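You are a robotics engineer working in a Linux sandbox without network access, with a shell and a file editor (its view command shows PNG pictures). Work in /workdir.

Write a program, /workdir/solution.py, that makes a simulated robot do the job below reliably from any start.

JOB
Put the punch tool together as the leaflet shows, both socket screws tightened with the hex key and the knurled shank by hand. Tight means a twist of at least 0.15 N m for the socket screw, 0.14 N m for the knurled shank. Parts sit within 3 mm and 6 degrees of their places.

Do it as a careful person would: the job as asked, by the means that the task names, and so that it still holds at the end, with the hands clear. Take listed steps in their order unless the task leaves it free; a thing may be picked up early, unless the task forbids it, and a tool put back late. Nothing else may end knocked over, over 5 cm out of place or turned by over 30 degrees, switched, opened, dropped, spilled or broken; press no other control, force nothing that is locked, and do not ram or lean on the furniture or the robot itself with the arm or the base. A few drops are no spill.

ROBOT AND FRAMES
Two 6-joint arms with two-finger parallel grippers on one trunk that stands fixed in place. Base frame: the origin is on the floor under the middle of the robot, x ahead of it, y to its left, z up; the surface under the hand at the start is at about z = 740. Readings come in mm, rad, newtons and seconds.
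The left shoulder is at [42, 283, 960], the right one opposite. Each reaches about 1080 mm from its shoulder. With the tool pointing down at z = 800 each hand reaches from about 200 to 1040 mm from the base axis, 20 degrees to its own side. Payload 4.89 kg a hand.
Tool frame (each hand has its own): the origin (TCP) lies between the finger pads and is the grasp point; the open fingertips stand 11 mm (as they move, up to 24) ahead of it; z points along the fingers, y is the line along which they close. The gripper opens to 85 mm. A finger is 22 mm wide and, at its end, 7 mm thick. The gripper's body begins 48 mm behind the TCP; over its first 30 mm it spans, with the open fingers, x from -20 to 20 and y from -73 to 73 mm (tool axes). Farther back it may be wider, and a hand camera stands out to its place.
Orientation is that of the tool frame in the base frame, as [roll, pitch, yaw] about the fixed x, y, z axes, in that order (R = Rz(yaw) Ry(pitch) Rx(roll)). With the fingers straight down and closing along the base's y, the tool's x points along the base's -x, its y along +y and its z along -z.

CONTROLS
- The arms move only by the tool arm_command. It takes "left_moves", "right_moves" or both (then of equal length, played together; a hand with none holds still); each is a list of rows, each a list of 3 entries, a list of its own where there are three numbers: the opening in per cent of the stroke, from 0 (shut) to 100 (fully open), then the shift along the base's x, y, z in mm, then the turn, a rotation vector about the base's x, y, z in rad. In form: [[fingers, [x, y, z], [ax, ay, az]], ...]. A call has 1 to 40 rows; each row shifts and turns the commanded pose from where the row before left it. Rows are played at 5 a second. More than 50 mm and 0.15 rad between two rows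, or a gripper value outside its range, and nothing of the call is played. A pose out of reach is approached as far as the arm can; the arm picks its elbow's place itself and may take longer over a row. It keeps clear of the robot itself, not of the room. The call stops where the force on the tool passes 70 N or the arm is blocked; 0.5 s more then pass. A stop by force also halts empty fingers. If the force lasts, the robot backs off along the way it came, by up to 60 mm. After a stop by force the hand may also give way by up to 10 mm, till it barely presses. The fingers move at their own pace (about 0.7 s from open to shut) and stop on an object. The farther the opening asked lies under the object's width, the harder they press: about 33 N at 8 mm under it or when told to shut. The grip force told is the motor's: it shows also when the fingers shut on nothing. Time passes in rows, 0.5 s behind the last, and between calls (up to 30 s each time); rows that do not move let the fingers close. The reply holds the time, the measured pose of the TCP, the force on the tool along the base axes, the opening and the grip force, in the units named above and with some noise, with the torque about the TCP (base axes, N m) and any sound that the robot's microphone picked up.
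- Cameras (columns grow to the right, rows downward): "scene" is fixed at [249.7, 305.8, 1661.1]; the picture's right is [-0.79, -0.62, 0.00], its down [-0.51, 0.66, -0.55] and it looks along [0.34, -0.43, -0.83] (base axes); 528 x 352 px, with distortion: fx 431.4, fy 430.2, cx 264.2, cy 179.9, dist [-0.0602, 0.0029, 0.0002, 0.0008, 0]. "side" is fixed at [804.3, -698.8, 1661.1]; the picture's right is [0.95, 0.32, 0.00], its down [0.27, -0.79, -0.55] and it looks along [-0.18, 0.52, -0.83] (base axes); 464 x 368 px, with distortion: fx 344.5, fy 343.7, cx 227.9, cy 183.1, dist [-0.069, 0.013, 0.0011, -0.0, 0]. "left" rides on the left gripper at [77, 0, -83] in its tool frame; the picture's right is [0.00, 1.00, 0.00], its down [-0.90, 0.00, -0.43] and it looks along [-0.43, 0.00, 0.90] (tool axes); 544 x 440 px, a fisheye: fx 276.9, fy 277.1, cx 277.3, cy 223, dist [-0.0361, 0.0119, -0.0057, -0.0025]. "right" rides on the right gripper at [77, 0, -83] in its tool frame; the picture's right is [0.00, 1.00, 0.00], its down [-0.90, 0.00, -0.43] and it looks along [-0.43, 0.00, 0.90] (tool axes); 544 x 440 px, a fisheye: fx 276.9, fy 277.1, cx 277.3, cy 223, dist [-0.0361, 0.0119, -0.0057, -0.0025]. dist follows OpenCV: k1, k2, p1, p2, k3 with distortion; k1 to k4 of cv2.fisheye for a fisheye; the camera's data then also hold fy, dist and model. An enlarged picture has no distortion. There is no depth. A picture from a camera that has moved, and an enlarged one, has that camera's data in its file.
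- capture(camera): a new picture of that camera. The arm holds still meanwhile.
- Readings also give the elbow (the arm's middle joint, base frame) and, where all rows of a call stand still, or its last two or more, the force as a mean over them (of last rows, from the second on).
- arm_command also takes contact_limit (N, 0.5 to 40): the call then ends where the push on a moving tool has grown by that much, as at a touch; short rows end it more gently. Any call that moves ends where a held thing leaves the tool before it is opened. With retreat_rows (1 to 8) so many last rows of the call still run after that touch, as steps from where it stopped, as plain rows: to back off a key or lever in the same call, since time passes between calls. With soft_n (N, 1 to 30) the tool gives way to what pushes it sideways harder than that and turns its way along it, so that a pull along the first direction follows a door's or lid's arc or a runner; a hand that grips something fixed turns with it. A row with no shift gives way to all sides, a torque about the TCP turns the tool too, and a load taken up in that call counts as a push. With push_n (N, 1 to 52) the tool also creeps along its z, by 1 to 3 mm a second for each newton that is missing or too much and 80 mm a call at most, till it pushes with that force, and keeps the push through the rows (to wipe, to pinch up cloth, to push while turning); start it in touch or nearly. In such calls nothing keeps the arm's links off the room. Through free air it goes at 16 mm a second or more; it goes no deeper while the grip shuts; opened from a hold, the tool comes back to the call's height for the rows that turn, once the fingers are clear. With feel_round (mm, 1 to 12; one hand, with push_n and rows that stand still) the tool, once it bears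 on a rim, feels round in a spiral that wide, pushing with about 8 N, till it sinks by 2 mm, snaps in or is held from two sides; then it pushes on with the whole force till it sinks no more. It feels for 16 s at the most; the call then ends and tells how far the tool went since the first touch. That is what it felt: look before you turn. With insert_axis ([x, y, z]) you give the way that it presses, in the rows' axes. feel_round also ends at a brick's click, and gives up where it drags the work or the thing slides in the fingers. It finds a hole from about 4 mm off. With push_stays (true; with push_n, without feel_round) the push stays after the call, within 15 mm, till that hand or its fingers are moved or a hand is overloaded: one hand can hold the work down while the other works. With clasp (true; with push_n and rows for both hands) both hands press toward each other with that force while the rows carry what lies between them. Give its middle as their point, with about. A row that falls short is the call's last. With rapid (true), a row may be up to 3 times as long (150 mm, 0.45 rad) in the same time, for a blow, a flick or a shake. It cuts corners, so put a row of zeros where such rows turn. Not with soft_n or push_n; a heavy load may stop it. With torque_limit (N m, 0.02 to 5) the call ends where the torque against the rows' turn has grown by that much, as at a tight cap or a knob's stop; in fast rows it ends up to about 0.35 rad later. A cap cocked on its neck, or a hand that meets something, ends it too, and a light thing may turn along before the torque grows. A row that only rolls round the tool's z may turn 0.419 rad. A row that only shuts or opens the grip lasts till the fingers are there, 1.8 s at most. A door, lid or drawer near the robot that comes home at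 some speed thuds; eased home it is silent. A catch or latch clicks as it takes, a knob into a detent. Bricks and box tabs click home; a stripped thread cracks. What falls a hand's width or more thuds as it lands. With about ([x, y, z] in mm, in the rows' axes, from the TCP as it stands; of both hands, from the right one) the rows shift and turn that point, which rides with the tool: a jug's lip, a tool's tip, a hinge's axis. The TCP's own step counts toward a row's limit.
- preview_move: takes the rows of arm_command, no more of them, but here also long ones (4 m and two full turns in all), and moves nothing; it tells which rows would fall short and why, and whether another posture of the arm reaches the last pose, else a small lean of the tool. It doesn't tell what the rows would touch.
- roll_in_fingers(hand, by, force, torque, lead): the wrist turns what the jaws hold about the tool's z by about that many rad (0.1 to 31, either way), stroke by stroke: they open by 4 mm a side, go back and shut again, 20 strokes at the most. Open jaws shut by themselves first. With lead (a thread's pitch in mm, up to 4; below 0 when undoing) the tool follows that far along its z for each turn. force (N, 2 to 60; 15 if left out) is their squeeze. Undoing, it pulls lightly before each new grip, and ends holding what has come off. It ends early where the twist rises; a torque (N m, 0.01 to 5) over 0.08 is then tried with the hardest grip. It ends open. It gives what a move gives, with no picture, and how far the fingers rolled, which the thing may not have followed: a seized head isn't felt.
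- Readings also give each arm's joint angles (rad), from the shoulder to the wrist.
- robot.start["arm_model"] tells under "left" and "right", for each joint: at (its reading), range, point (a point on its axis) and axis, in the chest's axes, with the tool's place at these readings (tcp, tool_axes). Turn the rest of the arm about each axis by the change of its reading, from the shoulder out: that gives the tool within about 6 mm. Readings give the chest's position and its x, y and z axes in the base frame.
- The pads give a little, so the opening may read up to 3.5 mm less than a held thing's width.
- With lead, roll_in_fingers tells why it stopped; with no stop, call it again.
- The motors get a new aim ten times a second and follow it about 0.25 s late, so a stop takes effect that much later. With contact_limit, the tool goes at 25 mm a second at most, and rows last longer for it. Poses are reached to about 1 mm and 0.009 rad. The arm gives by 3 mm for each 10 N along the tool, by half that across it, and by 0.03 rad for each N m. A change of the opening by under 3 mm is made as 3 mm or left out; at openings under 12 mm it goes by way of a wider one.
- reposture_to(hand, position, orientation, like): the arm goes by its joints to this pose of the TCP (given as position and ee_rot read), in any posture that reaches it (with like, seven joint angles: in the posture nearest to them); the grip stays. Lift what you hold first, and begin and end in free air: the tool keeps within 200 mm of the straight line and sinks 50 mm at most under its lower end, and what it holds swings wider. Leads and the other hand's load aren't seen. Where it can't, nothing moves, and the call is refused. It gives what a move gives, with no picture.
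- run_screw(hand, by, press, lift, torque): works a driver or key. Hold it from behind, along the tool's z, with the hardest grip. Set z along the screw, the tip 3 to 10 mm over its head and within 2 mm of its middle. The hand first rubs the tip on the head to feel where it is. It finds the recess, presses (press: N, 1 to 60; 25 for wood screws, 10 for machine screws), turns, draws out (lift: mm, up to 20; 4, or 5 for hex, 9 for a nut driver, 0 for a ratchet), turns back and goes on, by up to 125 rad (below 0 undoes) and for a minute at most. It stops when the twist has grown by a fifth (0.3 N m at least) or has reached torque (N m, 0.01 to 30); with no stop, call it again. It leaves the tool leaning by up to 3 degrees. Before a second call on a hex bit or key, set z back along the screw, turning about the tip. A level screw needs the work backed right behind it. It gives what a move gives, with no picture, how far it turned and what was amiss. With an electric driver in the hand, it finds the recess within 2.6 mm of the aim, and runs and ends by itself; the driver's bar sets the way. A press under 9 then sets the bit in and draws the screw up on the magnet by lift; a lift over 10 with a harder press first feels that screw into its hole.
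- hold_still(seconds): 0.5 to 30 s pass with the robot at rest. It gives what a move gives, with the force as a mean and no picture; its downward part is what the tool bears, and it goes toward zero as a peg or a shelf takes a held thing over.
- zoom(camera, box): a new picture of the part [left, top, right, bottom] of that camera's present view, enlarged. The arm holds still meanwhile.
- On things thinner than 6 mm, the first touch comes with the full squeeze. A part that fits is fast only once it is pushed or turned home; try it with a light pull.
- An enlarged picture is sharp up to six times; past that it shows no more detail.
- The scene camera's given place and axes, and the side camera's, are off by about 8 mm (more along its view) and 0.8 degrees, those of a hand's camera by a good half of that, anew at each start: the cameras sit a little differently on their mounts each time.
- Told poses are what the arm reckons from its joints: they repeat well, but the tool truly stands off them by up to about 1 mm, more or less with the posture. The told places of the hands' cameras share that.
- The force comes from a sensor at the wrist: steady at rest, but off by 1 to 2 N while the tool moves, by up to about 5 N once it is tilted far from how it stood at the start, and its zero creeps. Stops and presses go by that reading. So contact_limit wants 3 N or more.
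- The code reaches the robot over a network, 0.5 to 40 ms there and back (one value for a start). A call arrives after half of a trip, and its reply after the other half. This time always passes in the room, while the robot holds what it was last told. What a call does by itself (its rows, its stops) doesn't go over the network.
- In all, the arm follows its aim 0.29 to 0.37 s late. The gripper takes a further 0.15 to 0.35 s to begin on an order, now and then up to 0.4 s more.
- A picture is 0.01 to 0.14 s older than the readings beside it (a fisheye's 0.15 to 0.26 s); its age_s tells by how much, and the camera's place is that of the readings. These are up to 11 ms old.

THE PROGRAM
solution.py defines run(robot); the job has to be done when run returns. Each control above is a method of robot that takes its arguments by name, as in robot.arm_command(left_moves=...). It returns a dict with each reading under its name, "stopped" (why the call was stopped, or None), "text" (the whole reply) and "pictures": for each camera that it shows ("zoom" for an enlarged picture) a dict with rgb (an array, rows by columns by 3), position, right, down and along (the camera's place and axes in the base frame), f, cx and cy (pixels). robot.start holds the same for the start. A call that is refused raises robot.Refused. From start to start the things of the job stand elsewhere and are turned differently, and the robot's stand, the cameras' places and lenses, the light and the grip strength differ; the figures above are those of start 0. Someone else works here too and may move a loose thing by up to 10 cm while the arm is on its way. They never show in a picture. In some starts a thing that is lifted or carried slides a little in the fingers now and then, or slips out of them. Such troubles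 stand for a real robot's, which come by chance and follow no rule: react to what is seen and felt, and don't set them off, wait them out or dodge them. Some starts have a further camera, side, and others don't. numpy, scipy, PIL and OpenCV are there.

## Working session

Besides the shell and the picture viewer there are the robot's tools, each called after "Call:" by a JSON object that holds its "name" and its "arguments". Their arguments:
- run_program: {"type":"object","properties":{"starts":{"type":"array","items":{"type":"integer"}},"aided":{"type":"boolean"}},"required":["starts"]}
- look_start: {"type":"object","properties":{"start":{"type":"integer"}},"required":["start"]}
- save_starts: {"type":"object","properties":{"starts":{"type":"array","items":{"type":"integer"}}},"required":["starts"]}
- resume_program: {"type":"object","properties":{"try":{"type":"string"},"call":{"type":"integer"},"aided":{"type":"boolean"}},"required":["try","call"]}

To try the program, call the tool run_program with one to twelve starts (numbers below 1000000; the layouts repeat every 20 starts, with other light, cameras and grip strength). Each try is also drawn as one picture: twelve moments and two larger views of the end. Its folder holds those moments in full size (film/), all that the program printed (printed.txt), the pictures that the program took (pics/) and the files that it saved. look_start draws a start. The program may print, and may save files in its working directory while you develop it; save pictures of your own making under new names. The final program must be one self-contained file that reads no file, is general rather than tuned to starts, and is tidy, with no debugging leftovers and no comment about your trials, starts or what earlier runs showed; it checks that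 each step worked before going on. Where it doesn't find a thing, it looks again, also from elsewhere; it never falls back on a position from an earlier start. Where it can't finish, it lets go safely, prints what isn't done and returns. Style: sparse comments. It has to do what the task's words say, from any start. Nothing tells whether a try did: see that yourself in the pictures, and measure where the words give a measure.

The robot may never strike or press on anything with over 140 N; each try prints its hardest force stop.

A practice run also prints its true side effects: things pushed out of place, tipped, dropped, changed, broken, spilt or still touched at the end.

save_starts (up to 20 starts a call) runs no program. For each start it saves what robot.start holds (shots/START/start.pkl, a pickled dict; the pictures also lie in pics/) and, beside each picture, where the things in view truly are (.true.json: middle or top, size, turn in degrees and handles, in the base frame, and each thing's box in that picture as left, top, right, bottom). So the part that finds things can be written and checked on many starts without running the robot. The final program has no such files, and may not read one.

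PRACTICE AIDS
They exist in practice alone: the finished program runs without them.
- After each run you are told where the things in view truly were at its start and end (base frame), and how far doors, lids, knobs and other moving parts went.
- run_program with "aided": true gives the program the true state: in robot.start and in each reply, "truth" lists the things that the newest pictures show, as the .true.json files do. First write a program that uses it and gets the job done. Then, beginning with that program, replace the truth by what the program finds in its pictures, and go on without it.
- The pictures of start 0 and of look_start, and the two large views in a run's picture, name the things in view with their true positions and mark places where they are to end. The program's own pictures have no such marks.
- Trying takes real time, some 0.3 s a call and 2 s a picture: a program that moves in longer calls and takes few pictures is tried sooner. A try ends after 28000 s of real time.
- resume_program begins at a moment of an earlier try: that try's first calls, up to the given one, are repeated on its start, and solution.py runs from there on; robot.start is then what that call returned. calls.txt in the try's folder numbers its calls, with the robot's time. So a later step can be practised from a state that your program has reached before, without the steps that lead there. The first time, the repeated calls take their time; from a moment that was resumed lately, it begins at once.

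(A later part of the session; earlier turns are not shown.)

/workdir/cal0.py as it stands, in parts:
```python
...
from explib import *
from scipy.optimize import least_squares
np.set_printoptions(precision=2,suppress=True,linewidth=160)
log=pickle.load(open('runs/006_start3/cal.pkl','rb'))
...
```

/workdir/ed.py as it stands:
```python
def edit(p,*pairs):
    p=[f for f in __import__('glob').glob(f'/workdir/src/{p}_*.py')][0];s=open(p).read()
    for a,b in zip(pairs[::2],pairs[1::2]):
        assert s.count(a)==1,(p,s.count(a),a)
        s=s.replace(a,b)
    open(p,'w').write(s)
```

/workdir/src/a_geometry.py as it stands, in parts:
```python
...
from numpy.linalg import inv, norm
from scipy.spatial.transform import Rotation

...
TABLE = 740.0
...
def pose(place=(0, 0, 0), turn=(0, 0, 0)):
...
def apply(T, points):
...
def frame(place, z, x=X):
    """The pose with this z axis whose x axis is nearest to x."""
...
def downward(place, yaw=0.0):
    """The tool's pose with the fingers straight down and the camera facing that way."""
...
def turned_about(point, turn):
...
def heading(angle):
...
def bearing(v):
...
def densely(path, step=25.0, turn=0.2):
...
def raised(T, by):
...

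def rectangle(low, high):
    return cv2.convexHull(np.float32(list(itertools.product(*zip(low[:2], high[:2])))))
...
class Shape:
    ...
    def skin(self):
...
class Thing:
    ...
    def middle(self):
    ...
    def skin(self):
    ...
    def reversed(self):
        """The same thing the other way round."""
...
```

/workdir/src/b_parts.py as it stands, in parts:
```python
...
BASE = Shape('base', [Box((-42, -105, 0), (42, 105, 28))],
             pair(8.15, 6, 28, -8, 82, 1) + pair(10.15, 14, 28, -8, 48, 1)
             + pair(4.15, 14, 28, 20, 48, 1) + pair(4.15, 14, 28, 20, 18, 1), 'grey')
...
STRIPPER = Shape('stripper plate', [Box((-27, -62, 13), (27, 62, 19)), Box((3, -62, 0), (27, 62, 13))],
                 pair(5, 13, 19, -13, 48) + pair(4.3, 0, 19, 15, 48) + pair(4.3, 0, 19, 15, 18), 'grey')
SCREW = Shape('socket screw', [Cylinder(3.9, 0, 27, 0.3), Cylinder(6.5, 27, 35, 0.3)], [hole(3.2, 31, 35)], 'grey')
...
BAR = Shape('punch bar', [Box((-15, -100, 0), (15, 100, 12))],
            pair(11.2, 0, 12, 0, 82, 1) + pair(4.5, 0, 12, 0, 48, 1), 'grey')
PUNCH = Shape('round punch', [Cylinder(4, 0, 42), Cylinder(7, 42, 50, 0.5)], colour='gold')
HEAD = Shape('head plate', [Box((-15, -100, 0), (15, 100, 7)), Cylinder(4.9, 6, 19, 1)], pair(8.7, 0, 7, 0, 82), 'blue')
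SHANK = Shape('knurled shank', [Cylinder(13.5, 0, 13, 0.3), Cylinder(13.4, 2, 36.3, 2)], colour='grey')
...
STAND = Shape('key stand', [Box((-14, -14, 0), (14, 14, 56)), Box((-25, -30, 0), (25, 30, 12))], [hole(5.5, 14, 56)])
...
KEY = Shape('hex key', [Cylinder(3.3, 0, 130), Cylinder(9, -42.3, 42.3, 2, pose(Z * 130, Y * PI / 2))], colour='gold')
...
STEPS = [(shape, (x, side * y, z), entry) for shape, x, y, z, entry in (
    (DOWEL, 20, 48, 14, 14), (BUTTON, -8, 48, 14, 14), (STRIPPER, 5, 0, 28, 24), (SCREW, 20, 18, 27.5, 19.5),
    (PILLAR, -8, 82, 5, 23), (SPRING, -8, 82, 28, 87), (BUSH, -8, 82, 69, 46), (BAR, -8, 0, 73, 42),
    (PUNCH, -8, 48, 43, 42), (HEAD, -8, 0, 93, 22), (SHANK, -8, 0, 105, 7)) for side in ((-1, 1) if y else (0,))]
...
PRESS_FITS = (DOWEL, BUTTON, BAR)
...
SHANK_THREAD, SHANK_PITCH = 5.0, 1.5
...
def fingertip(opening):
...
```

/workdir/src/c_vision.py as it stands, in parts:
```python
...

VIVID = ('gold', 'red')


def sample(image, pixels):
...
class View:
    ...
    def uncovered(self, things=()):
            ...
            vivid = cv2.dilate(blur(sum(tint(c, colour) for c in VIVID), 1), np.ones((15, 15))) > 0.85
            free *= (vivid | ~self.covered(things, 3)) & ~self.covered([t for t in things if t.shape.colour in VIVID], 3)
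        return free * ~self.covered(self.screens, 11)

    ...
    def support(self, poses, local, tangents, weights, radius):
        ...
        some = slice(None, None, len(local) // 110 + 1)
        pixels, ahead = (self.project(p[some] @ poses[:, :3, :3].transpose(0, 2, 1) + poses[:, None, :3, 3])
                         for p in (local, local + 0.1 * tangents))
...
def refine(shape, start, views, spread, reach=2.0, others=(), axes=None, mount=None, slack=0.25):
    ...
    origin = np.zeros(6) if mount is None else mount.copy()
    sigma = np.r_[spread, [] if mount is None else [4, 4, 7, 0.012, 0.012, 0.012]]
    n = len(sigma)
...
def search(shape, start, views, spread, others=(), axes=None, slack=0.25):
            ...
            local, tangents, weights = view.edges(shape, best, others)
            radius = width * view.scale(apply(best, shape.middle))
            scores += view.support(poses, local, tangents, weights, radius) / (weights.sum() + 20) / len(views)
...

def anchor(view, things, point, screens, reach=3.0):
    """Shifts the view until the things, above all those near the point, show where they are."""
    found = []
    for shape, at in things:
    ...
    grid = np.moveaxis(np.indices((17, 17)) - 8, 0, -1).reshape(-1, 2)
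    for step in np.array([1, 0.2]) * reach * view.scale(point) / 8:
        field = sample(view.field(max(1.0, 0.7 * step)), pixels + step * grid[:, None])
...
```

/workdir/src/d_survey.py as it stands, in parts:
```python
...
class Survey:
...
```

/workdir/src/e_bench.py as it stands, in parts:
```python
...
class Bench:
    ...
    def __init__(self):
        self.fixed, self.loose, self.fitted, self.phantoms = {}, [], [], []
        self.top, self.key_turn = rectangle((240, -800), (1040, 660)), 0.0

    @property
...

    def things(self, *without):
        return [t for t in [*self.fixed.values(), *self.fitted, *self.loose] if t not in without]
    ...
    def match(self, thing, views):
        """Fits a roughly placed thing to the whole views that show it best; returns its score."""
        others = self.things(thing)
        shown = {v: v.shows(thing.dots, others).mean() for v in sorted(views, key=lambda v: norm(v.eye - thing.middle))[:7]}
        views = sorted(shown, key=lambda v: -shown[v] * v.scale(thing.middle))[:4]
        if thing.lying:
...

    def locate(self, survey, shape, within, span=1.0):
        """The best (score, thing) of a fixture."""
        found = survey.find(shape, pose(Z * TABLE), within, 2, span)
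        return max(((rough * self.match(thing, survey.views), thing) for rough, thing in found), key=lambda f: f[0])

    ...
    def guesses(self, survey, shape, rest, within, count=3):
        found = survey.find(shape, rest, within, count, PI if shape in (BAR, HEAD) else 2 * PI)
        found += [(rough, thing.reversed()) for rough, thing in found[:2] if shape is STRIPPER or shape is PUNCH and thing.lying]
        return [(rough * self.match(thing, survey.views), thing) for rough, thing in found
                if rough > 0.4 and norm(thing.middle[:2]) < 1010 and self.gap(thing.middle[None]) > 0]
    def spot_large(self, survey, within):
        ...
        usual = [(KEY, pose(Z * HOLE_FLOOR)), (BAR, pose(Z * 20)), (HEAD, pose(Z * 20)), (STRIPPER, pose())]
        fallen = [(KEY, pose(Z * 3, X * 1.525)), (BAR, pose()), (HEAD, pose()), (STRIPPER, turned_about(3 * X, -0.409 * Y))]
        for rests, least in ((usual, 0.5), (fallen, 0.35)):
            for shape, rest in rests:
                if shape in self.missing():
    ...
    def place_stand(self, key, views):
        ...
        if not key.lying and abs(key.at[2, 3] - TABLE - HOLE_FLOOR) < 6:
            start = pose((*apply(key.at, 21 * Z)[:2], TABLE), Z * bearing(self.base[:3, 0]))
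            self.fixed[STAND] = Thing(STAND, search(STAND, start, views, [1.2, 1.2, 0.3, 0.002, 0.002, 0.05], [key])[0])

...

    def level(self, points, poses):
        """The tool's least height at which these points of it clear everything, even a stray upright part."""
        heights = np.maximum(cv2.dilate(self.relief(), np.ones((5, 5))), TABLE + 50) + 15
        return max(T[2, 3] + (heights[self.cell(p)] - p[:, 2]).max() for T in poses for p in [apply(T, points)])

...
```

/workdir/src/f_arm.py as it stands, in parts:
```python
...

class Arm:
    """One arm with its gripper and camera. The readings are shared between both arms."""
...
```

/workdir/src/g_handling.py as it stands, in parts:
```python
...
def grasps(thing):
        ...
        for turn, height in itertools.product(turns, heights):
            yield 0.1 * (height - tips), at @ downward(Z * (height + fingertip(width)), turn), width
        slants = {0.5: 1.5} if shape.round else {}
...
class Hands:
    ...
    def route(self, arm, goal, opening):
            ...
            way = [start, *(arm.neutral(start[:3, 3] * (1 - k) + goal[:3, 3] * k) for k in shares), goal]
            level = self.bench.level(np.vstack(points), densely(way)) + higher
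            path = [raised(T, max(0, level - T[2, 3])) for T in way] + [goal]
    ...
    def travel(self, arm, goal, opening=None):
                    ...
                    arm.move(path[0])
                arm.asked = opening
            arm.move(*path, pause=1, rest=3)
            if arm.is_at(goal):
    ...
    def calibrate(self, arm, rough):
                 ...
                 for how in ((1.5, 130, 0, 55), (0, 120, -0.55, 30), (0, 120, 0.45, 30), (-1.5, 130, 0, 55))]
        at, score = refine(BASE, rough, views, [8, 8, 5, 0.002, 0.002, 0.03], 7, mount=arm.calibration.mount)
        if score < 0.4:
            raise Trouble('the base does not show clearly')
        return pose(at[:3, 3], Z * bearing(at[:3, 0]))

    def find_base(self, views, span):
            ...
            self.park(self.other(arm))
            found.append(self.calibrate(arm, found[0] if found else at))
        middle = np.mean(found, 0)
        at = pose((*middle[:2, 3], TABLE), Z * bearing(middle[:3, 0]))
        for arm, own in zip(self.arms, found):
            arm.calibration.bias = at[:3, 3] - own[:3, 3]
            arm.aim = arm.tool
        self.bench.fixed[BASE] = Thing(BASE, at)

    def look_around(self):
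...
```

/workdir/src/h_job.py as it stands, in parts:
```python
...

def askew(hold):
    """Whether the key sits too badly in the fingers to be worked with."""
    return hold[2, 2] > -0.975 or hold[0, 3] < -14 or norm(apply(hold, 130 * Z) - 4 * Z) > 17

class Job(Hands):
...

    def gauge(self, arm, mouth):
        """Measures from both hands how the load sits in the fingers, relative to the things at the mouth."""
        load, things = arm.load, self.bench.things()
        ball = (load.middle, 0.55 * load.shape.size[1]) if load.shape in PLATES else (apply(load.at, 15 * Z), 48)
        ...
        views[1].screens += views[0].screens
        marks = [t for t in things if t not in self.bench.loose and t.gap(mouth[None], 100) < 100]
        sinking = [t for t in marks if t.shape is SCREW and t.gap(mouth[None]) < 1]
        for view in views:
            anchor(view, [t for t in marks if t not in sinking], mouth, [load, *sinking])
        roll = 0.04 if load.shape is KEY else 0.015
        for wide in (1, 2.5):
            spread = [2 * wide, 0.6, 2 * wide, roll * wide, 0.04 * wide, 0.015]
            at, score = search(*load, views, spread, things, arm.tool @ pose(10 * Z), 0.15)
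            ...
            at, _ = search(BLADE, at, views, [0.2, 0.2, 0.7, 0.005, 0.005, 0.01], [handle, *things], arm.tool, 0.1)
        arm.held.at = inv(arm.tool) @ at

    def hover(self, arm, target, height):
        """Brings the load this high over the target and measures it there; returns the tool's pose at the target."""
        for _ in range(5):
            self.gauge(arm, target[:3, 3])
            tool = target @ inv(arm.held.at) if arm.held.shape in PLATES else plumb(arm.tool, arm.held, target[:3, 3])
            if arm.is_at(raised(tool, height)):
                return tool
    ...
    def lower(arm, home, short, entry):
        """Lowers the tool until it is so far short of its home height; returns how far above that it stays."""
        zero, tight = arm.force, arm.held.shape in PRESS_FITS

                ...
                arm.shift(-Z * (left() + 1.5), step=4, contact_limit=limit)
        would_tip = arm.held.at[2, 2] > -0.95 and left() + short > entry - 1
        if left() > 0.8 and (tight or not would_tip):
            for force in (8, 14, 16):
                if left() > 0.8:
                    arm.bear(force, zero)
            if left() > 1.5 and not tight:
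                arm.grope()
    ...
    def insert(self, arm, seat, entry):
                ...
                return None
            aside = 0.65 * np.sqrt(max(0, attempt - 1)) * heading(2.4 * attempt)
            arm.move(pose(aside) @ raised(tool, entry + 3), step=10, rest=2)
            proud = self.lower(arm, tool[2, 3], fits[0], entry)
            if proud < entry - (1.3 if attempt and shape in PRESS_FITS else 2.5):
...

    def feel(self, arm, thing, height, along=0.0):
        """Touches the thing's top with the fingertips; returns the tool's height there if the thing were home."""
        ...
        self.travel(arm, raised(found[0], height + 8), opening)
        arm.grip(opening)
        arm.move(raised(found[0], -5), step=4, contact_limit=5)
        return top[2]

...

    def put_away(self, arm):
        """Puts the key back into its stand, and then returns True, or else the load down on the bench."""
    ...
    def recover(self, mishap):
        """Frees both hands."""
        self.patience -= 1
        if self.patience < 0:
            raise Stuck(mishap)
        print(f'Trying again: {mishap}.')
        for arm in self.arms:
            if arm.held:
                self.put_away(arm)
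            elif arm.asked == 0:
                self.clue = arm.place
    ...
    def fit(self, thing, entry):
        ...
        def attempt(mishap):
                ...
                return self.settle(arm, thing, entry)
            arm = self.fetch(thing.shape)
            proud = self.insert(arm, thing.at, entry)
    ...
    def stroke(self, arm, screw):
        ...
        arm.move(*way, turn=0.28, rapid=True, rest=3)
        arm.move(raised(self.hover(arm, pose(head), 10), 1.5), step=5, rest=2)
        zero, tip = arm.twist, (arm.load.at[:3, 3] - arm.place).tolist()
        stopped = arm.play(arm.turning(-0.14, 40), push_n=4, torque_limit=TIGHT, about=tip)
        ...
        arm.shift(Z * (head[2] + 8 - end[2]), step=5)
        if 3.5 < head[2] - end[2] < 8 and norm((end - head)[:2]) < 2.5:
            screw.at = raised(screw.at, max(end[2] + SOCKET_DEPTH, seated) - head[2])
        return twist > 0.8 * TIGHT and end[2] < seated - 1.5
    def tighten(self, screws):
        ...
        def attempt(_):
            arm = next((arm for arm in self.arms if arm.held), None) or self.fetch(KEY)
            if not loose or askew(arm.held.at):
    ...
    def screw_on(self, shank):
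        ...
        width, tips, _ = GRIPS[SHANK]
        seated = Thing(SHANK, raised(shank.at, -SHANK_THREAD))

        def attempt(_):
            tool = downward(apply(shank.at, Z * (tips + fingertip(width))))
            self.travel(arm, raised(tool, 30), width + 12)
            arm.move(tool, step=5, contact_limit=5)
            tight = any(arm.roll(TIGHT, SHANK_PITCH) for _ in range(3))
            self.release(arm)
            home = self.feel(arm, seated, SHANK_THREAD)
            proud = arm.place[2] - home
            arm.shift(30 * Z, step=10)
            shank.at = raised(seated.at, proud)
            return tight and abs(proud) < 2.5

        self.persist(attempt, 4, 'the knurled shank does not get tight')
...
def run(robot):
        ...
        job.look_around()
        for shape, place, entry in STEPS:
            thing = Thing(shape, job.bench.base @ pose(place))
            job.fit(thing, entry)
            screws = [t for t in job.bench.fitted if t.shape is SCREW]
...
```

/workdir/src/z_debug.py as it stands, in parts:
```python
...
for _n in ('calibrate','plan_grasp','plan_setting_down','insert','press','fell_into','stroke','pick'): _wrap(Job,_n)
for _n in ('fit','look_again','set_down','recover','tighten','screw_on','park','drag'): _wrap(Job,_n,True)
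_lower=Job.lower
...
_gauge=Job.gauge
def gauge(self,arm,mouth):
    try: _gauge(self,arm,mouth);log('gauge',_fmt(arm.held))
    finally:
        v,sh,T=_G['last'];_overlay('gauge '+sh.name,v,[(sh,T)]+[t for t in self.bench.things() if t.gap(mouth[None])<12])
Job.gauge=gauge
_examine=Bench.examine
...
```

```bash
cd /workdir && python3 - <<'E'
from ed import edit
edit('a',"from scipy.spatial.transform","from scipy.optimize import least_squares\nfrom scipy.spatial.transform",
'''def rectangle(''','''def on_table(T):
    return pose((*T[:2, 3], TABLE), Z * bearing(T[:3, 0]))


def rectangle(''')
edit('c',
'''        pixels, ahead = (self.project(p[some] @ poses[:, :3, :3].transpose(0, 2, 1) + poses[:, None, :3, 3])''','''        pixels, ahead = (self.project(p[some] @ poses[:, :3, :3].transpose(0, 2, 1) + poses[:, None, :3, 3])''',
'''            free *= (vivid | ~self.covered(things, 3)) & ~self.covered([t for t in things if t.shape.colour in VIVID], 3)
''','''            free *= vivid | ~self.covered(things, 3)
            free *= ~self.covered([t for t in things if t.shape.colour in VIVID], 3)
''',
"radius = width * view.scale(apply(best, shape.middle))","radius = width * max(1, spread[0] / 5) * view.scale(apply(best, shape.middle))",
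'''def anchor(view, things, point, screens, reach=3.0):
    """Shifts the view until the things, above all those near the point, show where they are."""
''','''def align(shape, rough, views, mount):
    """Fits the pose of a large thing together with the camera's offset, which is changed in place."""
    dots, sigma = Thing(shape, pose()).dots, np.r_[10, 10, 3, 0.06, MOUNT_SPREAD]
    seen = [v.project(apply(search(shape, rough, [v], [9, 9, 4, 0.005, 0.005, 0.04])[0], dots)) for v in views]

    def posed(q):
        mount[:] = (q * sigma)[4:]
        return rough @ pose(q[:3] * sigma[:3], Z * q[3] * sigma[3])

    def misfit(q):
        points = apply(posed(q), dots)
        return np.r_[q, np.ravel([v.project(points) - pixels for v, pixels in zip(views, seen)]) / 8]

    start = posed(least_squares(misfit, np.zeros(10), loss='soft_l1').x)
    return refine(shape, start, views, [8, 8, 5, 0.002, 0.002, 0.03], 4, mount=mount)


def anchor(view, things, point, screens, reach):
    """Shifts the view until the things, above all those near the point, show where they are; returns the score."""
''',
"[4, 4, 7, 0.012, 0.012, 0.012]]","MOUNT_SPREAD]",
"VIVID = ('gold', 'red')\n","VIVID = ('gold', 'red')\nMOUNT_SPREAD = [4, 4, 7, 0.012, 0.012, 0.012]\n",
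"for step in np.array([1, 0.2]) * reach * view.scale(point) / 8:","for step in np.array([reach / 8, 0.09]) * view.scale(point):")
edit('e',
'''        self.fixed, self.loose, self.fitted, self.phantoms = {}, [], [], []
''','''        self.fixed, self.loose, self.fitted, self.phantoms = {}, [], [], []
        self.seats = [Thing(shape, None) for shape, _, _ in STEPS]
''',
'''    def things(self, *without):''','''    def place_base(self, at):
        self.fixed[BASE] = Thing(BASE, on_table(at))
        for seat, (_, place, _) in zip(self.seats, STEPS):
            height = place[2] if seat.at is None else seat.at[2, 3] - TABLE
            seat.at = self.base @ pose((*place[:2], height))

    def things(self, *without):''',
'''    def locate(self, survey, shape, within, span=1.0):
        """The best (score, thing) of a fixture."""
        found = survey.find(shape, pose(Z * TABLE), within, 2, span)
''','''    def locate(self, survey, shape, within, span=1.0, turn=0.0):
        """The best (score, thing) of a fixture."""
        found = survey.find(shape, pose(Z * TABLE, Z * turn), within, 2, span)
''',
'''        others = self.things(thing)
        shown = {v: v.shows(thing.dots, others).mean() for v in sorted(views, key=lambda v: norm(v.eye - thing.middle))[:7]}
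''','''        others = self.things(thing) if thing.shape is not BASE else []
        nearest = sorted(views, key=lambda v: norm(v.eye - thing.middle))[:7]
        shown = {v: v.shows(thing.dots, others).mean() for v in nearest}
''',
'''        found += [(rough, thing.reversed()) for rough, thing in found[:2] if shape is STRIPPER or shape is PUNCH and thing.lying]
''','''        if shape is STRIPPER or shape is PUNCH and Thing(shape, rest).lying:
            found += [(rough, thing.reversed()) for rough, thing in found[:2]]
''',
'''        fallen = [(KEY, pose(Z * 3, X * 1.525)), (BAR, pose()), (HEAD, pose()), (STRIPPER, turned_about(3 * X, -0.409 * Y))]
''','''        fallen = [(KEY, pose(Z * 3, X * 1.525)), (BAR, pose()), (HEAD, pose()),
                  (STRIPPER, turned_about(3 * X, -0.409 * Y))]
''',
'''    def level(self, points, poses):
        """The tool's least height at which these points of it clear everything, even a stray upright part."""
        heights = np.maximum(cv2.dilate(self.relief(), np.ones((5, 5))), TABLE + 50) + 15
''','''    def level(self, points, poses, strays=()):
        """The tool's least height at which these points of it clear everything, even strays that stand elsewhere."""
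        floor = max([TABLE + PUNCH.size[2]] + [t.skin[:, 2].max() for t in strays])
        heights = np.maximum(cv2.dilate(self.relief(), np.ones((5, 5))), floor) + 15
''',
'''            start = pose((*apply(key.at, 21 * Z)[:2], TABLE), Z * bearing(self.base[:3, 0]))
''','''            start = on_table(frame(apply(key.at, 21 * Z), Z, self.fixed[STAND].at[:3, 0]))
''',
"[1.2, 1.2, 0.3, 0.002, 0.002, 0.05], [key])","[1.2, 1.2, 0.3, 0.002, 0.002, 0.1], [key])")
edit('f','''class Arm:''','''class Shifted(Trouble):
    """The base is no longer where it was."""


class Arm:''')
edit('g',
"self.bench.level(np.vstack(points), densely(way)) + higher","self.bench.level(np.vstack(points), densely(way), self.bench.fitted) + higher",
"                arm.asked = opening\n","                arm.grip(opening)\n",
'''        at, score = refine(BASE, rough, views, [8, 8, 5, 0.002, 0.002, 0.03], 7, mount=arm.calibration.mount)
        if score < 0.4:
            raise Trouble('the base does not show clearly')
        return pose(at[:3, 3], Z * bearing(at[:3, 0]))
''','''        at, score = align(BASE, rough, views, arm.calibration.mount)
        if score < 0.4:
            raise Trouble('the base does not show clearly')
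        return at
''',
'''        middle = np.mean(found, 0)
        at = pose((*middle[:2, 3], TABLE), Z * bearing(middle[:3, 0]))
        for arm, own in zip(self.arms, found):
            arm.calibration.bias = at[:3, 3] - own[:3, 3]
            arm.aim = arm.tool
        self.bench.fixed[BASE] = Thing(BASE, at)
''','''        self.bench.place_base(np.mean(found, 0))
        for arm, own in zip(self.arms, found):
            arm.calibration.bias = (self.bench.base - own)[:3, 3]
            arm.aim = arm.tool

    def follow_base(self):
        """Finds the base, with all that is on it, after it has been moved."""
        bench = self.bench
        arm = next(arm for arm in self.arms if not arm.held)
        self.park(self.other(arm))
        views = [self.view_from(arm, vantage(bench.work, yaw, 190, offset=0)) for yaw in (-1.5, 0, 1.5)]
        within = rectangle(bench.work - 150, bench.work + 150)
        bench.place_base(bench.locate(Survey(views, 3), BASE, within, 2.6, bearing(bench.base[:3, 0]))[1].at)
        views = [self.view_from(arm, vantage(bench.work, *how), bench.work - 20 * Z, 115)
                 for how in ((1.5, 140, 0, 55), (0, 140, -0.3, 30), (-1.5, 140, 0, 55))]
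        for spread in ([6, 6, 0.5, 0.002, 0.002, 0.04], [1, 1, 0.5, 0.002, 0.002, 0.01]):
            at, score = search(BASE, bench.base, views, spread, bench.fitted)
            bench.place_base(at)
        if score < 0.3:
            raise Shifted('the base does not show clearly')
''',
"self.calibrate(arm, found[0] if found else at)","self.calibrate(arm, on_table(found[0] if found else at))")
edit('h',
'''def askew(hold):''','''def spiral(turn):
    """Offsets for tries that go ever farther round an aim."""
    return 0.6 * np.sqrt(max(turn, 0)) * heading(2.4 * turn)


def askew(hold):''',
"hold[0, 3] < -14","hold[0, 3] < -17",
'''    def gauge(self, arm, mouth):
        """Measures from both hands how the load sits in the fingers, relative to the things at the mouth."""
''','''    def register(self, views, point, unsure):
        """Ties the views to the things about the point. The first view, from close by, has to agree with them."""
        bench = self.bench
        marks = [t for t in bench.things(*unsure, *bench.loose) if t.gap(point[None], 120) < 120]
        scores = [anchor(view, marks, point, unsure, reach) for view, reach in zip(views, (3.5, 6))]
        if scores[0] < 0.2 and bench.fixed[BASE] in marks:
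            raise Shifted('the base is not where it was')

    def gauge(self, arm, mouth, screws=()):
        """Measures from both hands how the load sits in the fingers, and where the screws are that it is to meet."""
''',
'''        marks = [t for t in things if t not in self.bench.loose and t.gap(mouth[None], 100) < 100]
        sinking = [t for t in marks if t.shape is SCREW and t.gap(mouth[None]) < 1]
        for view in views:
            anchor(view, [t for t in marks if t not in sinking], mouth, [load, *sinking])
''','''        self.register(views, mouth, [load, *screws])
''',
"[2 * wide, 0.6, 2 * wide,","[2 * wide, 1.2, 2 * wide,",
'''        arm.held.at = inv(arm.tool) @ at

    def hover(self, arm, target, height):''','''        arm.held.at = inv(arm.tool) @ at
        for screw in screws:
            others = [arm.load, *self.bench.things(screw)]
            at, score = search(*screw, views, [0.8, 0.8, 1, 0.003, 0.003, 0.01], others, slack=0.1)
            if score > 0.3:
                screw.at[:2, 3] = at[:2, 3]

    def hover(self, arm, target, height, screws=()):''',
"self.gauge(arm, target[:3, 3])","self.gauge(arm, target[:3, 3], screws)",
'''        would_tip = arm.held.at[2, 2] > -0.95 and left() + short > entry - 1
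        if left() > 0.8 and (tight or not would_tip):
''','''        # In a slanted grip, a push on the rim would only tip the load.
        if left() > 0.8 and (tight or straight or left() + short < entry - 1):
''',
"zero, tight = arm.force, arm.held.shape in PRESS_FITS","zero, tight, straight = arm.force, arm.held.shape in PRESS_FITS, arm.held.at[2, 2] < -0.95",
"if left() > 1.5 and not tight:","if left() > max(0.8, 3.2 - short) and straight and not tight:",
'''            aside = 0.65 * np.sqrt(max(0, attempt - 1)) * heading(2.4 * attempt)
            arm.move(pose(aside) @ raised(tool, entry + 3), step=10, rest=2)
''','''            arm.move(pose(spiral(attempt - 1)) @ raised(tool, entry + 3), step=10, rest=2)
''',
'''        arm.grip(opening)
        arm.move(raised(found[0], -5), step=4, contact_limit=5)
''','''        self.check_base(arm, thing)
        arm.move(raised(found[0], -5), step=4, contact_limit=5)
''',
'''    def feel(self, arm, thing''','''    def check_base(self, arm, thing):
        """Makes sure, with the hand over this part, that the base has not been moved."""
        point = np.r_[thing.middle[:2], TABLE + BASE.size[2]]
        self.register([arm.picture(point, 80)], point, [thing])

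    def feel(self, arm, thing''',
'''        """Frees both hands."""
''','''        """Finds the base again if that is the trouble, else frees both hands."""
''',
'''        print(f'Trying again: {mishap}.')
''','''        print(f'Trying again: {mishap}.')
        if isinstance(mishap, Shifted):
            self.follow_base()
            return
''',
'''    def put_away(self, arm):''','''    def take(self, shape):
        """The arm that holds such a part, which is fetched if need be."""
        return next((arm for arm in self.arms if arm.held), None) or self.fetch(shape)

    def put_away(self, arm):''',
"arm = self.fetch(thing.shape)","arm = self.take(thing.shape)",
"arm = next((arm for arm in self.arms if arm.held), None) or self.fetch(KEY)","arm = self.take(KEY)",
'''        arm.move(raised(self.hover(arm, pose(head), 10), 1.5), step=5, rest=2)
''','''        self.hover(arm, pose(head), 10, [screw])
        head = apply(screw.at, Z * SCREW.size[2])
        arm.move(plumb(arm.tool, arm.held, head + 1.5 * Z + spiral(self.misses % 8 - 1)), step=5, rest=2)
''',
'''        if 3.5 < head[2] - end[2] < 8 and norm((end - head)[:2]) < 2.5:
''','''        self.misses += 1
        if 3.5 < head[2] - end[2] < 9 and norm((end - head)[:2]) < 3.5:
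            self.misses = 0
''',
'''        seated = Thing(SHANK, raised(shank.at, -SHANK_THREAD))

        def attempt(_):
            tool = downward(apply(shank.at, Z * (tips + fingertip(width))))
            self.travel(arm, raised(tool, 30), width + 12)
''','''        seated = shank.at[2, 3] - SHANK_THREAD

        def attempt(_):
            tool = downward(apply(shank.at, Z * (tips + fingertip(width))))
            self.travel(arm, raised(tool, 30), width + 12)
            self.check_base(arm, shank)
''',
'''            home = self.feel(arm, seated, SHANK_THREAD)
            proud = arm.place[2] - home
            arm.shift(30 * Z, step=10)
            shank.at = raised(seated.at, proud)
            return tight and abs(proud) < 2.5
''','''            shank.at[2, 3] = seated
            home = self.feel(arm, shank, SHANK_THREAD)
            shank.at[2, 3] += arm.place[2] - home
            arm.shift(30 * Z, step=10)
            return tight and abs(shank.at[2, 3] - seated) < 2.5
''',
'''        for shape, place, entry in STEPS:
            thing = Thing(shape, job.bench.base @ pose(place))
''','''        for thing, (shape, _, entry) in zip(job.bench.seats, STEPS):
''')
edit('g',"yield 0.1 * (height - tips), at @ downward(Z * (height + fingertip(width)), turn), width",
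"""tool = at @ downward(Z * (height + fingertip(width)), turn)
            # The key is held off-centre, so that the camera sees its tip past the handle.
            yield 0.1 * (height - tips), tool @ pose(3 * X * (shape is KEY)), width""")
edit('z',"""def gauge(self,arm,mouth):
    try: _gauge(self,arm,mouth);log('gauge',_fmt(arm.held))
    finally:
        v,sh,T=_G['last'];_overlay('gauge '+sh.name,v,[(sh,T)]+[t for t in self.bench.things() if t.gap(mouth[None])<12])
""","""_register=Job.register
def register(self,views,*a):
    _G['views']=views;_register(self,views,*a)
Job.register=register
def gauge(self,arm,mouth,*a):
    try: _gauge(self,arm,mouth,*a);log('gauge',_fmt(arm.held))
    finally:
        if arm.held: _overlay('gauge '+arm.held.shape.name,_G['views'],[arm.load]+[t for t in self.bench.things() if t.gap(mouth[None])<12])
""","'park','drag')","'park','drag','follow_base')")
E
cat > t21.py <<'E'
from t20 import *
rng=np.random.default_rng(1)
for d in sorted(sum([glob.glob(f'runs/{a}*') for a in sys.argv[1:]],[])):
    run=d[5:];B=true_base(run);o=[]
    for k in (0,4):
        c,vs=zooms(run,k);t0=time.time();e=rng.normal(size=3)*[7,7,.04]
        at,s=align(BASE,pose(B+e*(X+Y),Z*e[2]),vs,c.mount);o.append('e%d %.2f(%.1f,%.1f,%.1f)'%(norm(e),s,*(at[:3,3]-B)))
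    print(run[-2:],*o,'%.0fs'%(time.time()-t0),end=' | ',flush=True)
E
python3 t21.py 022 023
```

```text
60 e6 0.58(-0.8,0.6,0.0) e11 0.54(-0.4,-0.6,-0.1) 2s | 61 e5 0.59(-1.3,-0.9,0.7) e2 0.61(-0.4,-0.2,0.6) 2s | 62 e5 0.56(-1.4,-2.2,0.1) e4 0.54(-0.4,-0.5,-0.4) 2s | 64 e5 0.57(-1.1,-1.5,-0.4) e9 0.58(0.2,-0.7,-0.0) 2s | 65 e23 0.55(0.7,0.9,0.0) e3 0.58(0.4,-0.4,0.1) 2s | 67 e16 0.54(-1.4,1.0,0.4) e14 0.54(0.4,0.1,0.4) 2s | 68 e12 0.57(-1.3,-2.0,0.2) e8 0.60(-1.3,0.1,-0.1) 2s | 69 e6 0.59(0.5,1.8,-0.6) e0 0.59(0.3,-0.4,-0.4) 2s | 70 e7 0.55(0.3,-3.0,0.1) e7 0.56(-1.3,-0.3,-0.7) 2s | 79 e9 0.58(-0.4,1.7,-0.1) e8 0.56(0.3,-0.1,0.2) 2s | 80 e1 0.56(-0.8,0.7,-0.3) e7 0.56(0.3,-0.4,0.2) 2s | 82 e5 0.59(0.5,-2.3,0.6) e8 0.59(0.3,-0.8,0.9) 2s | 88 e7 0.54(1.3,1.4,0.6) e6 0.57(0.2,-0.3,-0.2) 2s | 92 e3 0.54(1.8,-1.6,-0.5) e11 0.54(-0.2,-1.3,0.3) 2s | 93 e7 0.55(-1.6,-0.2,-0.3) e3 0.54(0.9,1.7,-0.1) 2s | 94 e6 0.56(-1.8,0.7,0.7) e7 0.59(0.1,0.5,-0.0) 2s | 95 e0 0.53(-0.6,1.6,0.1) e5 0.58(-0.4,0.6,0.1) 2s | 96 e4 0.56(-0.7,-1.6,0.6) e6 0.54(-0.1,-0.2,-0.1) 2s | 98 e12 0.57(-0.3,1.8,0.1) e1 0.57(-0.4,1.6,0.4) 2s | 99 e0 0.56(-1.4,1.1,0.3) e7 0.56(0.1,0.1,0.2) 2s | 
```

```bash
cd /workdir && ls && wc -l src/*.py
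```

```text
L.sh
R.sh
anchors.py
b9.sh
build.py
cal0.py
dev.py
digest.py
ed.py
exp
explib.py
leaflet.png
lg.sh
lowers.py
mount3.pkl
pics
presses.py
runs
sheet.py
shots
solution.py
src
src_bak_022
start0
strokes.py
t1.py
t10.py
t11.py
t12.py
t13.py
t14.py
t15.py
t16.py
t17.py
t18.py
t19.py
t2.py
t20.py
t21.py
t3.py
t4.py
t5.py
t6.py
t7.py
t8.py
t9.py
  240 src/a_geometry.py
   72 src/b_parts.py
  282 src/c_vision.py
  106 src/d_survey.py
  235 src/e_bench.py
  214 src/f_arm.py
  382 src/g_handling.py
  324 src/h_job.py
  102 src/z_debug.py
 1957 total
```

```bash
cd /workdir && cat src/h_job.py
```

```text
# ---------------------------------------------------------------- the job

TIGHT = 0.3
SOCKET_DEPTH = 5.0
SEATED_HEAD = 55.0


def spiral(turn):
    """Offsets for tries that go ever farther round an aim."""
    return 0.6 * np.sqrt(max(turn, 0)) * heading(2.4 * turn)


def askew(hold):
    """Whether the key sits too badly in the fingers to be worked with."""
    return hold[2, 2] > -0.975 or hold[0, 3] < -17 or norm(apply(hold, 130 * Z) - 4 * Z) > 17


class Job(Hands):
    """Puts the parts together."""

    def __init__(self, robot):
        super().__init__(robot)
        self.patience = 16

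    def register(self, views, point, unsure):
        """Ties the views to the things about the point. The first view, from close by, has to agree with them."""
        bench = self.bench
        marks = [t for t in bench.things(*unsure, *bench.loose) if t.gap(point[None], 120) < 120]
        scores = [anchor(view, marks, point, unsure, reach) for view, reach in zip(views, (3.5, 6))]
        if scores[0] < 0.2 and bench.fixed[BASE] in marks:
            raise Shifted('the base is not where it was')

    def gauge(self, arm, mouth, screws=()):
        """Measures from both hands how the load sits in the fingers, and where the screws are that it is to meet."""
        load, things = arm.load, self.bench.things()
        ball = (load.middle, 0.55 * load.shape.size[1]) if load.shape in PLATES else (apply(load.at, 15 * Z), 48)
        views = [hand.picture(*ball) for hand in (arm, self.other(arm))]
        views[1].screens += views[0].screens
        self.register(views, mouth, [load, *screws])
        roll = 0.04 if load.shape is KEY else 0.015
        for wide in (1, 2.5):
            spread = [2 * wide, 1.2, 2 * wide, roll * wide, 0.04 * wide, 0.015]
            at, score = search(*load, views, spread, things, arm.tool @ pose(10 * Z), 0.15)
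            if score > 0.33:
                break
        if score < 0.22:
            raise Trouble(f'the {load.shape.name} does not show in the fingers')
        if load.shape is KEY:
            handle = Thing(Shape('handle', KEY.solids[1:]), at)
            at, _ = search(BLADE, at, views, [0.2, 0.2, 0.7, 0.005, 0.005, 0.01], [handle, *things], arm.tool, 0.1)
        arm.held.at = inv(arm.tool) @ at
        for screw in screws:
            others = [arm.load, *self.bench.things(screw)]
            at, score = search(*screw, views, [0.8, 0.8, 1, 0.003, 0.003, 0.01], others, slack=0.1)
            if score > 0.3:
                screw.at[:2, 3] = at[:2, 3]

    def hover(self, arm, target, height, screws=()):
        """Brings the load this high over the target and measures it there; returns the tool's pose at the target."""
        for _ in range(5):
            self.gauge(arm, target[:3, 3], screws)
            tool = target @ inv(arm.held.at) if arm.held.shape in PLATES else plumb(arm.tool, arm.held, target[:3, 3])
            if arm.is_at(raised(tool, height)):
                return tool
            arm.move(raised(tool, height), step=10, rest=2)
        raise Trouble(f'the {arm.held.shape.name} cannot be lined up')

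    @staticmethod
    def lower(arm, home, short, entry):
        """Lowers the tool until it is so far short of its home height; returns how far above that it stays."""
        zero, tight, straight = arm.force, arm.held.shape in PRESS_FITS, arm.held.at[2, 2] < -0.95

        def left():
            return arm.place[2] - home - short

        for limit in (4, 8):
            if left() > 0.8:
                arm.shift(-Z * (left() + 1.5), step=4, contact_limit=limit)
        # In a slanted grip, a push on the rim would only tip the load.
        if left() > 0.8 and (tight or straight or left() + short < entry - 1):
            for force in (8, 14, 16):
                if left() > 0.8:
                    arm.bear(force, zero)
            if left() > max(0.8, 3.2 - short) and straight and not tight:
                arm.grope()
            arm.ease(zero)
        return left() + short

    def insert(self, arm, seat, entry):
        """Sets the load into its seat and lets go; returns how proud it stands, or None if the grip does not suit."""
        shape, hold = arm.held
        turns = TURNS if shape.round else (0,) if shape is STRIPPER else (0, PI)
        most = max(0, entry - 6)
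        tool = self.plan_placing(arm, [seat @ pose(turn=Z * turn) for turn in turns if hold[2, 2] < -0.5], most)
        if tool is None:
            return None
        mouth = raised(tool @ hold, entry)
        self.travel(arm, raised(tool, entry + 12))
        self.watch(self.other(arm), apply(seat, 40 * Z) if shape is KEY else self.bench.work)
        for attempt in range(12):
            tool = raised(self.hover(arm, mouth, 12), -entry)
            fits = self.shortfall(arm, tool, most)
            if not fits:
                return None
            arm.move(pose(spiral(attempt - 1)) @ raised(tool, entry + 3), step=10, rest=2)
            proud = self.lower(arm, tool[2, 3], fits[0], entry)
            if proud < entry - (1.3 if attempt and shape in PRESS_FITS else 2.5):
                self.release(arm)
                return proud
            arm.shift(12 * Z, step=6, rest=2)
        raise Trouble(f'the {shape.name} does not go in')

    def check_base(self, arm, thing):
        """Makes sure, with the hand over this part, that the base has not been moved."""
        point = np.r_[thing.middle[:2], TABLE + BASE.size[2]]
        self.register([arm.picture(point, 80)], point, [thing])

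    def feel(self, arm, thing, height, along=0.0):
        """Touches the thing's top with the fingertips; returns the tool's height there if the thing were home."""
        shape = thing.shape
        opening = 19 if shape in (SPRING, BUSH) else 0
        top = apply(thing.at, (15 * (shape is STRIPPER), along, shape.size[2] + fingertip(opening)))
        tools = {turn: downward(top, turn) for turn in TURNS[2::3]}
        found = self.best(arm, [(self.bench.room(raised(tool, 2), opening, thing) - 0.2 * abs(turn), tool)
                                for turn, tool in tools.items()])
        if found is None:
            raise Trouble(f'the {shape.name} cannot be reached in its seat')
        self.travel(arm, raised(found[0], height + 8), opening)
        self.check_base(arm, thing)
        arm.move(raised(found[0], -5), step=4, contact_limit=5)
        return top[2]

    def press(self, arm, thing, proud):
        """Presses the thing down until it is home; returns how proud it stands."""
        light = thing.shape in (SCREW, PUNCH, SHANK)
        places = (0, 50, -50, 0, 50, -50, 0) if thing.shape is BAR else [0] * (1 if light else 5)
        for attempt, along in enumerate(places):
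            home = self.feel(arm, thing, max(proud, 0) + 5 * bool(attempt), along)
            zero = arm.force
            for force in (12, 18) if light else (20, 30, 38, 45, 52, 52, 52):
                if arm.place[2] - home > 0.8:
                    arm.bear(force, zero)
            if arm.place[2] - home > 1.2 and not light:
                arm.rock(60)
            proud = arm.place[2] - home
            arm.shift(Z * (12 + GIVE * (arm.force - zero)[2]), step=10)
            if proud < 1.2 and along == 0:
                break
        return proud

    def fell_into(self, arm, thing, entry):
        """Whether a part that slipped out has fallen into its seat."""
        if norm((self.clue - thing.middle)[:2]) > 40:
            return False
        views, others = self.close_views(arm, thing), self.bench.things()
        heights = np.arange(0, entry, 5) if thing.shape in PRESS_FITS else [0]
        spread = [0.4, 0.4, 2, 0.02, 0.02, 0.01]
        return any(refine(thing.shape, raised(thing.at, up), views, spread, 3, others)[1] > 0.36 for up in heights)

    def take(self, shape):
        """The arm that holds such a part, which is fetched if need be."""
        return next((arm for arm in self.arms if arm.held), None) or self.fetch(shape)

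    def put_away(self, arm):
        """Puts the key back into its stand, and then returns True, or else the load down on the bench."""
        if arm.held.shape is KEY and self.insert(arm, self.bench.key_home, STAND.size[2] - HOLE_FLOOR) is not None:
            self.bench.loose.append(Thing(KEY, self.bench.key_home))
            return True
        self.set_down(arm)
        return False

    def recover(self, mishap):
        """Finds the base again if that is the trouble, else frees both hands."""
        self.patience -= 1
        if self.patience < 0:
            raise Stuck(mishap)
        print(f'Trying again: {mishap}.')
        if isinstance(mishap, Shifted):
            self.follow_base()
            return
        for arm in self.arms:
            if arm.held:
                self.put_away(arm)
            elif arm.asked == 0:
                self.clue = arm.place
                arm.grip(arm.gripped + 10)
                arm.shift(40 * Z, step=10, rest=10)

    def persist(self, attempt, times, failure):
        """Repeats the attempt, telling it of the mishap just before, until it returns True."""
        mishap = None
        for _ in range(times):
            try:
                if mishap:
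                    self.recover(mishap)
                if attempt(mishap):
                    return
                mishap = None
            except Trouble as trouble:
                mishap = trouble
        raise Stuck(failure)

    def settle(self, arm, thing, proud):
        """Brings a part that has entered its seat home; False if it has to be fetched anew."""
        if thing not in self.bench.fitted:
            self.bench.fitted.append(thing)
        if abs(proud) > 1.2 or thing.shape in PRESS_FITS:
            proud = self.press(arm, thing, proud)
        if abs(proud) < 2.8:
            return True
        self.bench.fitted.remove(thing)
        self.clue = thing.middle
        if proud > 0:
            self.bench.loose.append(Thing(thing.shape, raised(thing.at, proud)))
        return False

    def fit(self, thing, entry):
        """Fetches a part and puts it in this place."""
        def attempt(mishap):
            arm = self.arm_for(thing.middle)
            if thing in self.bench.fitted or isinstance(mishap, Dropped) and self.fell_into(arm, thing, entry):
                return self.settle(arm, thing, entry)
            arm = self.take(thing.shape)
            proud = self.insert(arm, thing.at, entry)
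            if proud is None:
                self.set_down(arm)
                return False
            return self.settle(arm, thing, proud)

        self.persist(attempt, 10, f'the {thing.shape.name} does not sit in its place')

    def stroke(self, arm, screw):
        """Sets the key into the screw and turns it as far as the wrist goes; True once the screw is tight."""
        head = apply(screw.at, Z * SCREW.size[2])
        seated = self.bench.base[2, 3] + SEATED_HEAD
        middle = arm.neutral(head)
        way = [plumb(pose(turn=Z * turn) @ middle, arm.held, head + 10 * Z) for turn in (0, 2.85)]
        if norm(arm.load.at[:2, 3] - head[:2]) > 20:
            self.travel(arm, way[0])
            self.watch(self.other(arm), self.bench.work)
        arm.move(*way, turn=0.28, rapid=True, rest=3)
        self.hover(arm, pose(head), 10, [screw])
        head = apply(screw.at, Z * SCREW.size[2])
        arm.move(plumb(arm.tool, arm.held, head + 1.5 * Z + spiral(self.misses % 8 - 1)), step=5, rest=2)
        zero, tip = arm.twist, (arm.load.at[:3, 3] - arm.place).tolist()
        stopped = arm.play(arm.turning(-0.14, 40), push_n=4, torque_limit=TIGHT, about=tip)
        for _ in range(8 if stopped else 0):
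            if arm.twist - zero < TIGHT:
                arm.play(arm.turning(-0.015, 2) + arm.still(2), push_n=6, about=tip)
        end, twist = arm.load.at[:3, 3], arm.twist - zero
        if stopped:
            arm.play(arm.turning(0.06, 1), about=tip)
        arm.shift(Z * (head[2] + 8 - end[2]), step=5)
        self.misses += 1
        if 3.5 < head[2] - end[2] < 9 and norm((end - head)[:2]) < 3.5:
            self.misses = 0
            screw.at = raised(screw.at, max(end[2] + SOCKET_DEPTH, seated) - head[2])
        return twist > 0.8 * TIGHT and end[2] < seated - 1.5

    def tighten(self, screws):
        """Tightens the screws with the hex key, and puts it back."""
        loose = list(screws)

        def attempt(_):
            arm = self.take(KEY)
            if not loose or askew(arm.held.at):
                return self.put_away(arm) and not loose
            if self.stroke(arm, loose[0]):
                loose.pop(0)
            return False

        if STAND not in self.bench.fixed:
            raise Stuck('the hex key was not found in its stand')
        self.persist(attempt, 60, 'the socket screws do not get tight')

    def screw_on(self, shank):
        """Turns the shank down its stud with the fingers."""
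        arm = min(self.arms, key=lambda arm: norm(arm.place - shank.middle))
        width, tips, _ = GRIPS[SHANK]
        seated = shank.at[2, 3] - SHANK_THREAD

        def attempt(_):
            tool = downward(apply(shank.at, Z * (tips + fingertip(width))))
            self.travel(arm, raised(tool, 30), width + 12)
            self.check_base(arm, shank)
            arm.move(tool, step=5, contact_limit=5)
            tight = any(arm.roll(TIGHT, SHANK_PITCH) for _ in range(3))
            self.release(arm)
            shank.at[2, 3] = seated
            home = self.feel(arm, shank, SHANK_THREAD)
            shank.at[2, 3] += arm.place[2] - home
            arm.shift(30 * Z, step=10)
            return tight and abs(shank.at[2, 3] - seated) < 2.5

        self.persist(attempt, 4, 'the knurled shank does not get tight')

    def finish(self):
        """Lets go of whatever is held and takes the hands away."""
        for action, arm in itertools.product((self.put_away, self.set_down, self.park), self.arms):
            try:
                if arm.held or action == self.park:
                    action(arm)
            except Trouble as trouble:
                print(f'While clearing away: {trouble}.')


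def run(robot):
    job, done = Job(robot), 0
    try:
        job.look_around()
        for thing, (shape, _, entry) in zip(job.bench.seats, STEPS):
            job.fit(thing, entry)
            screws = [t for t in job.bench.fitted if t.shape is SCREW]
            if shape is SCREW and len(screws) == KIT.count(SCREW):
                job.tighten(screws)
            if shape is SHANK:
                job.screw_on(thing)
            done += 1
        print('The punch tool is put together.')
    except (Trouble, Stuck) as trouble:
        print(f'Stopped: {trouble}. Not done: {", ".join(shape.name for shape, _, _ in STEPS[done:])}.')
    job.finish()
```

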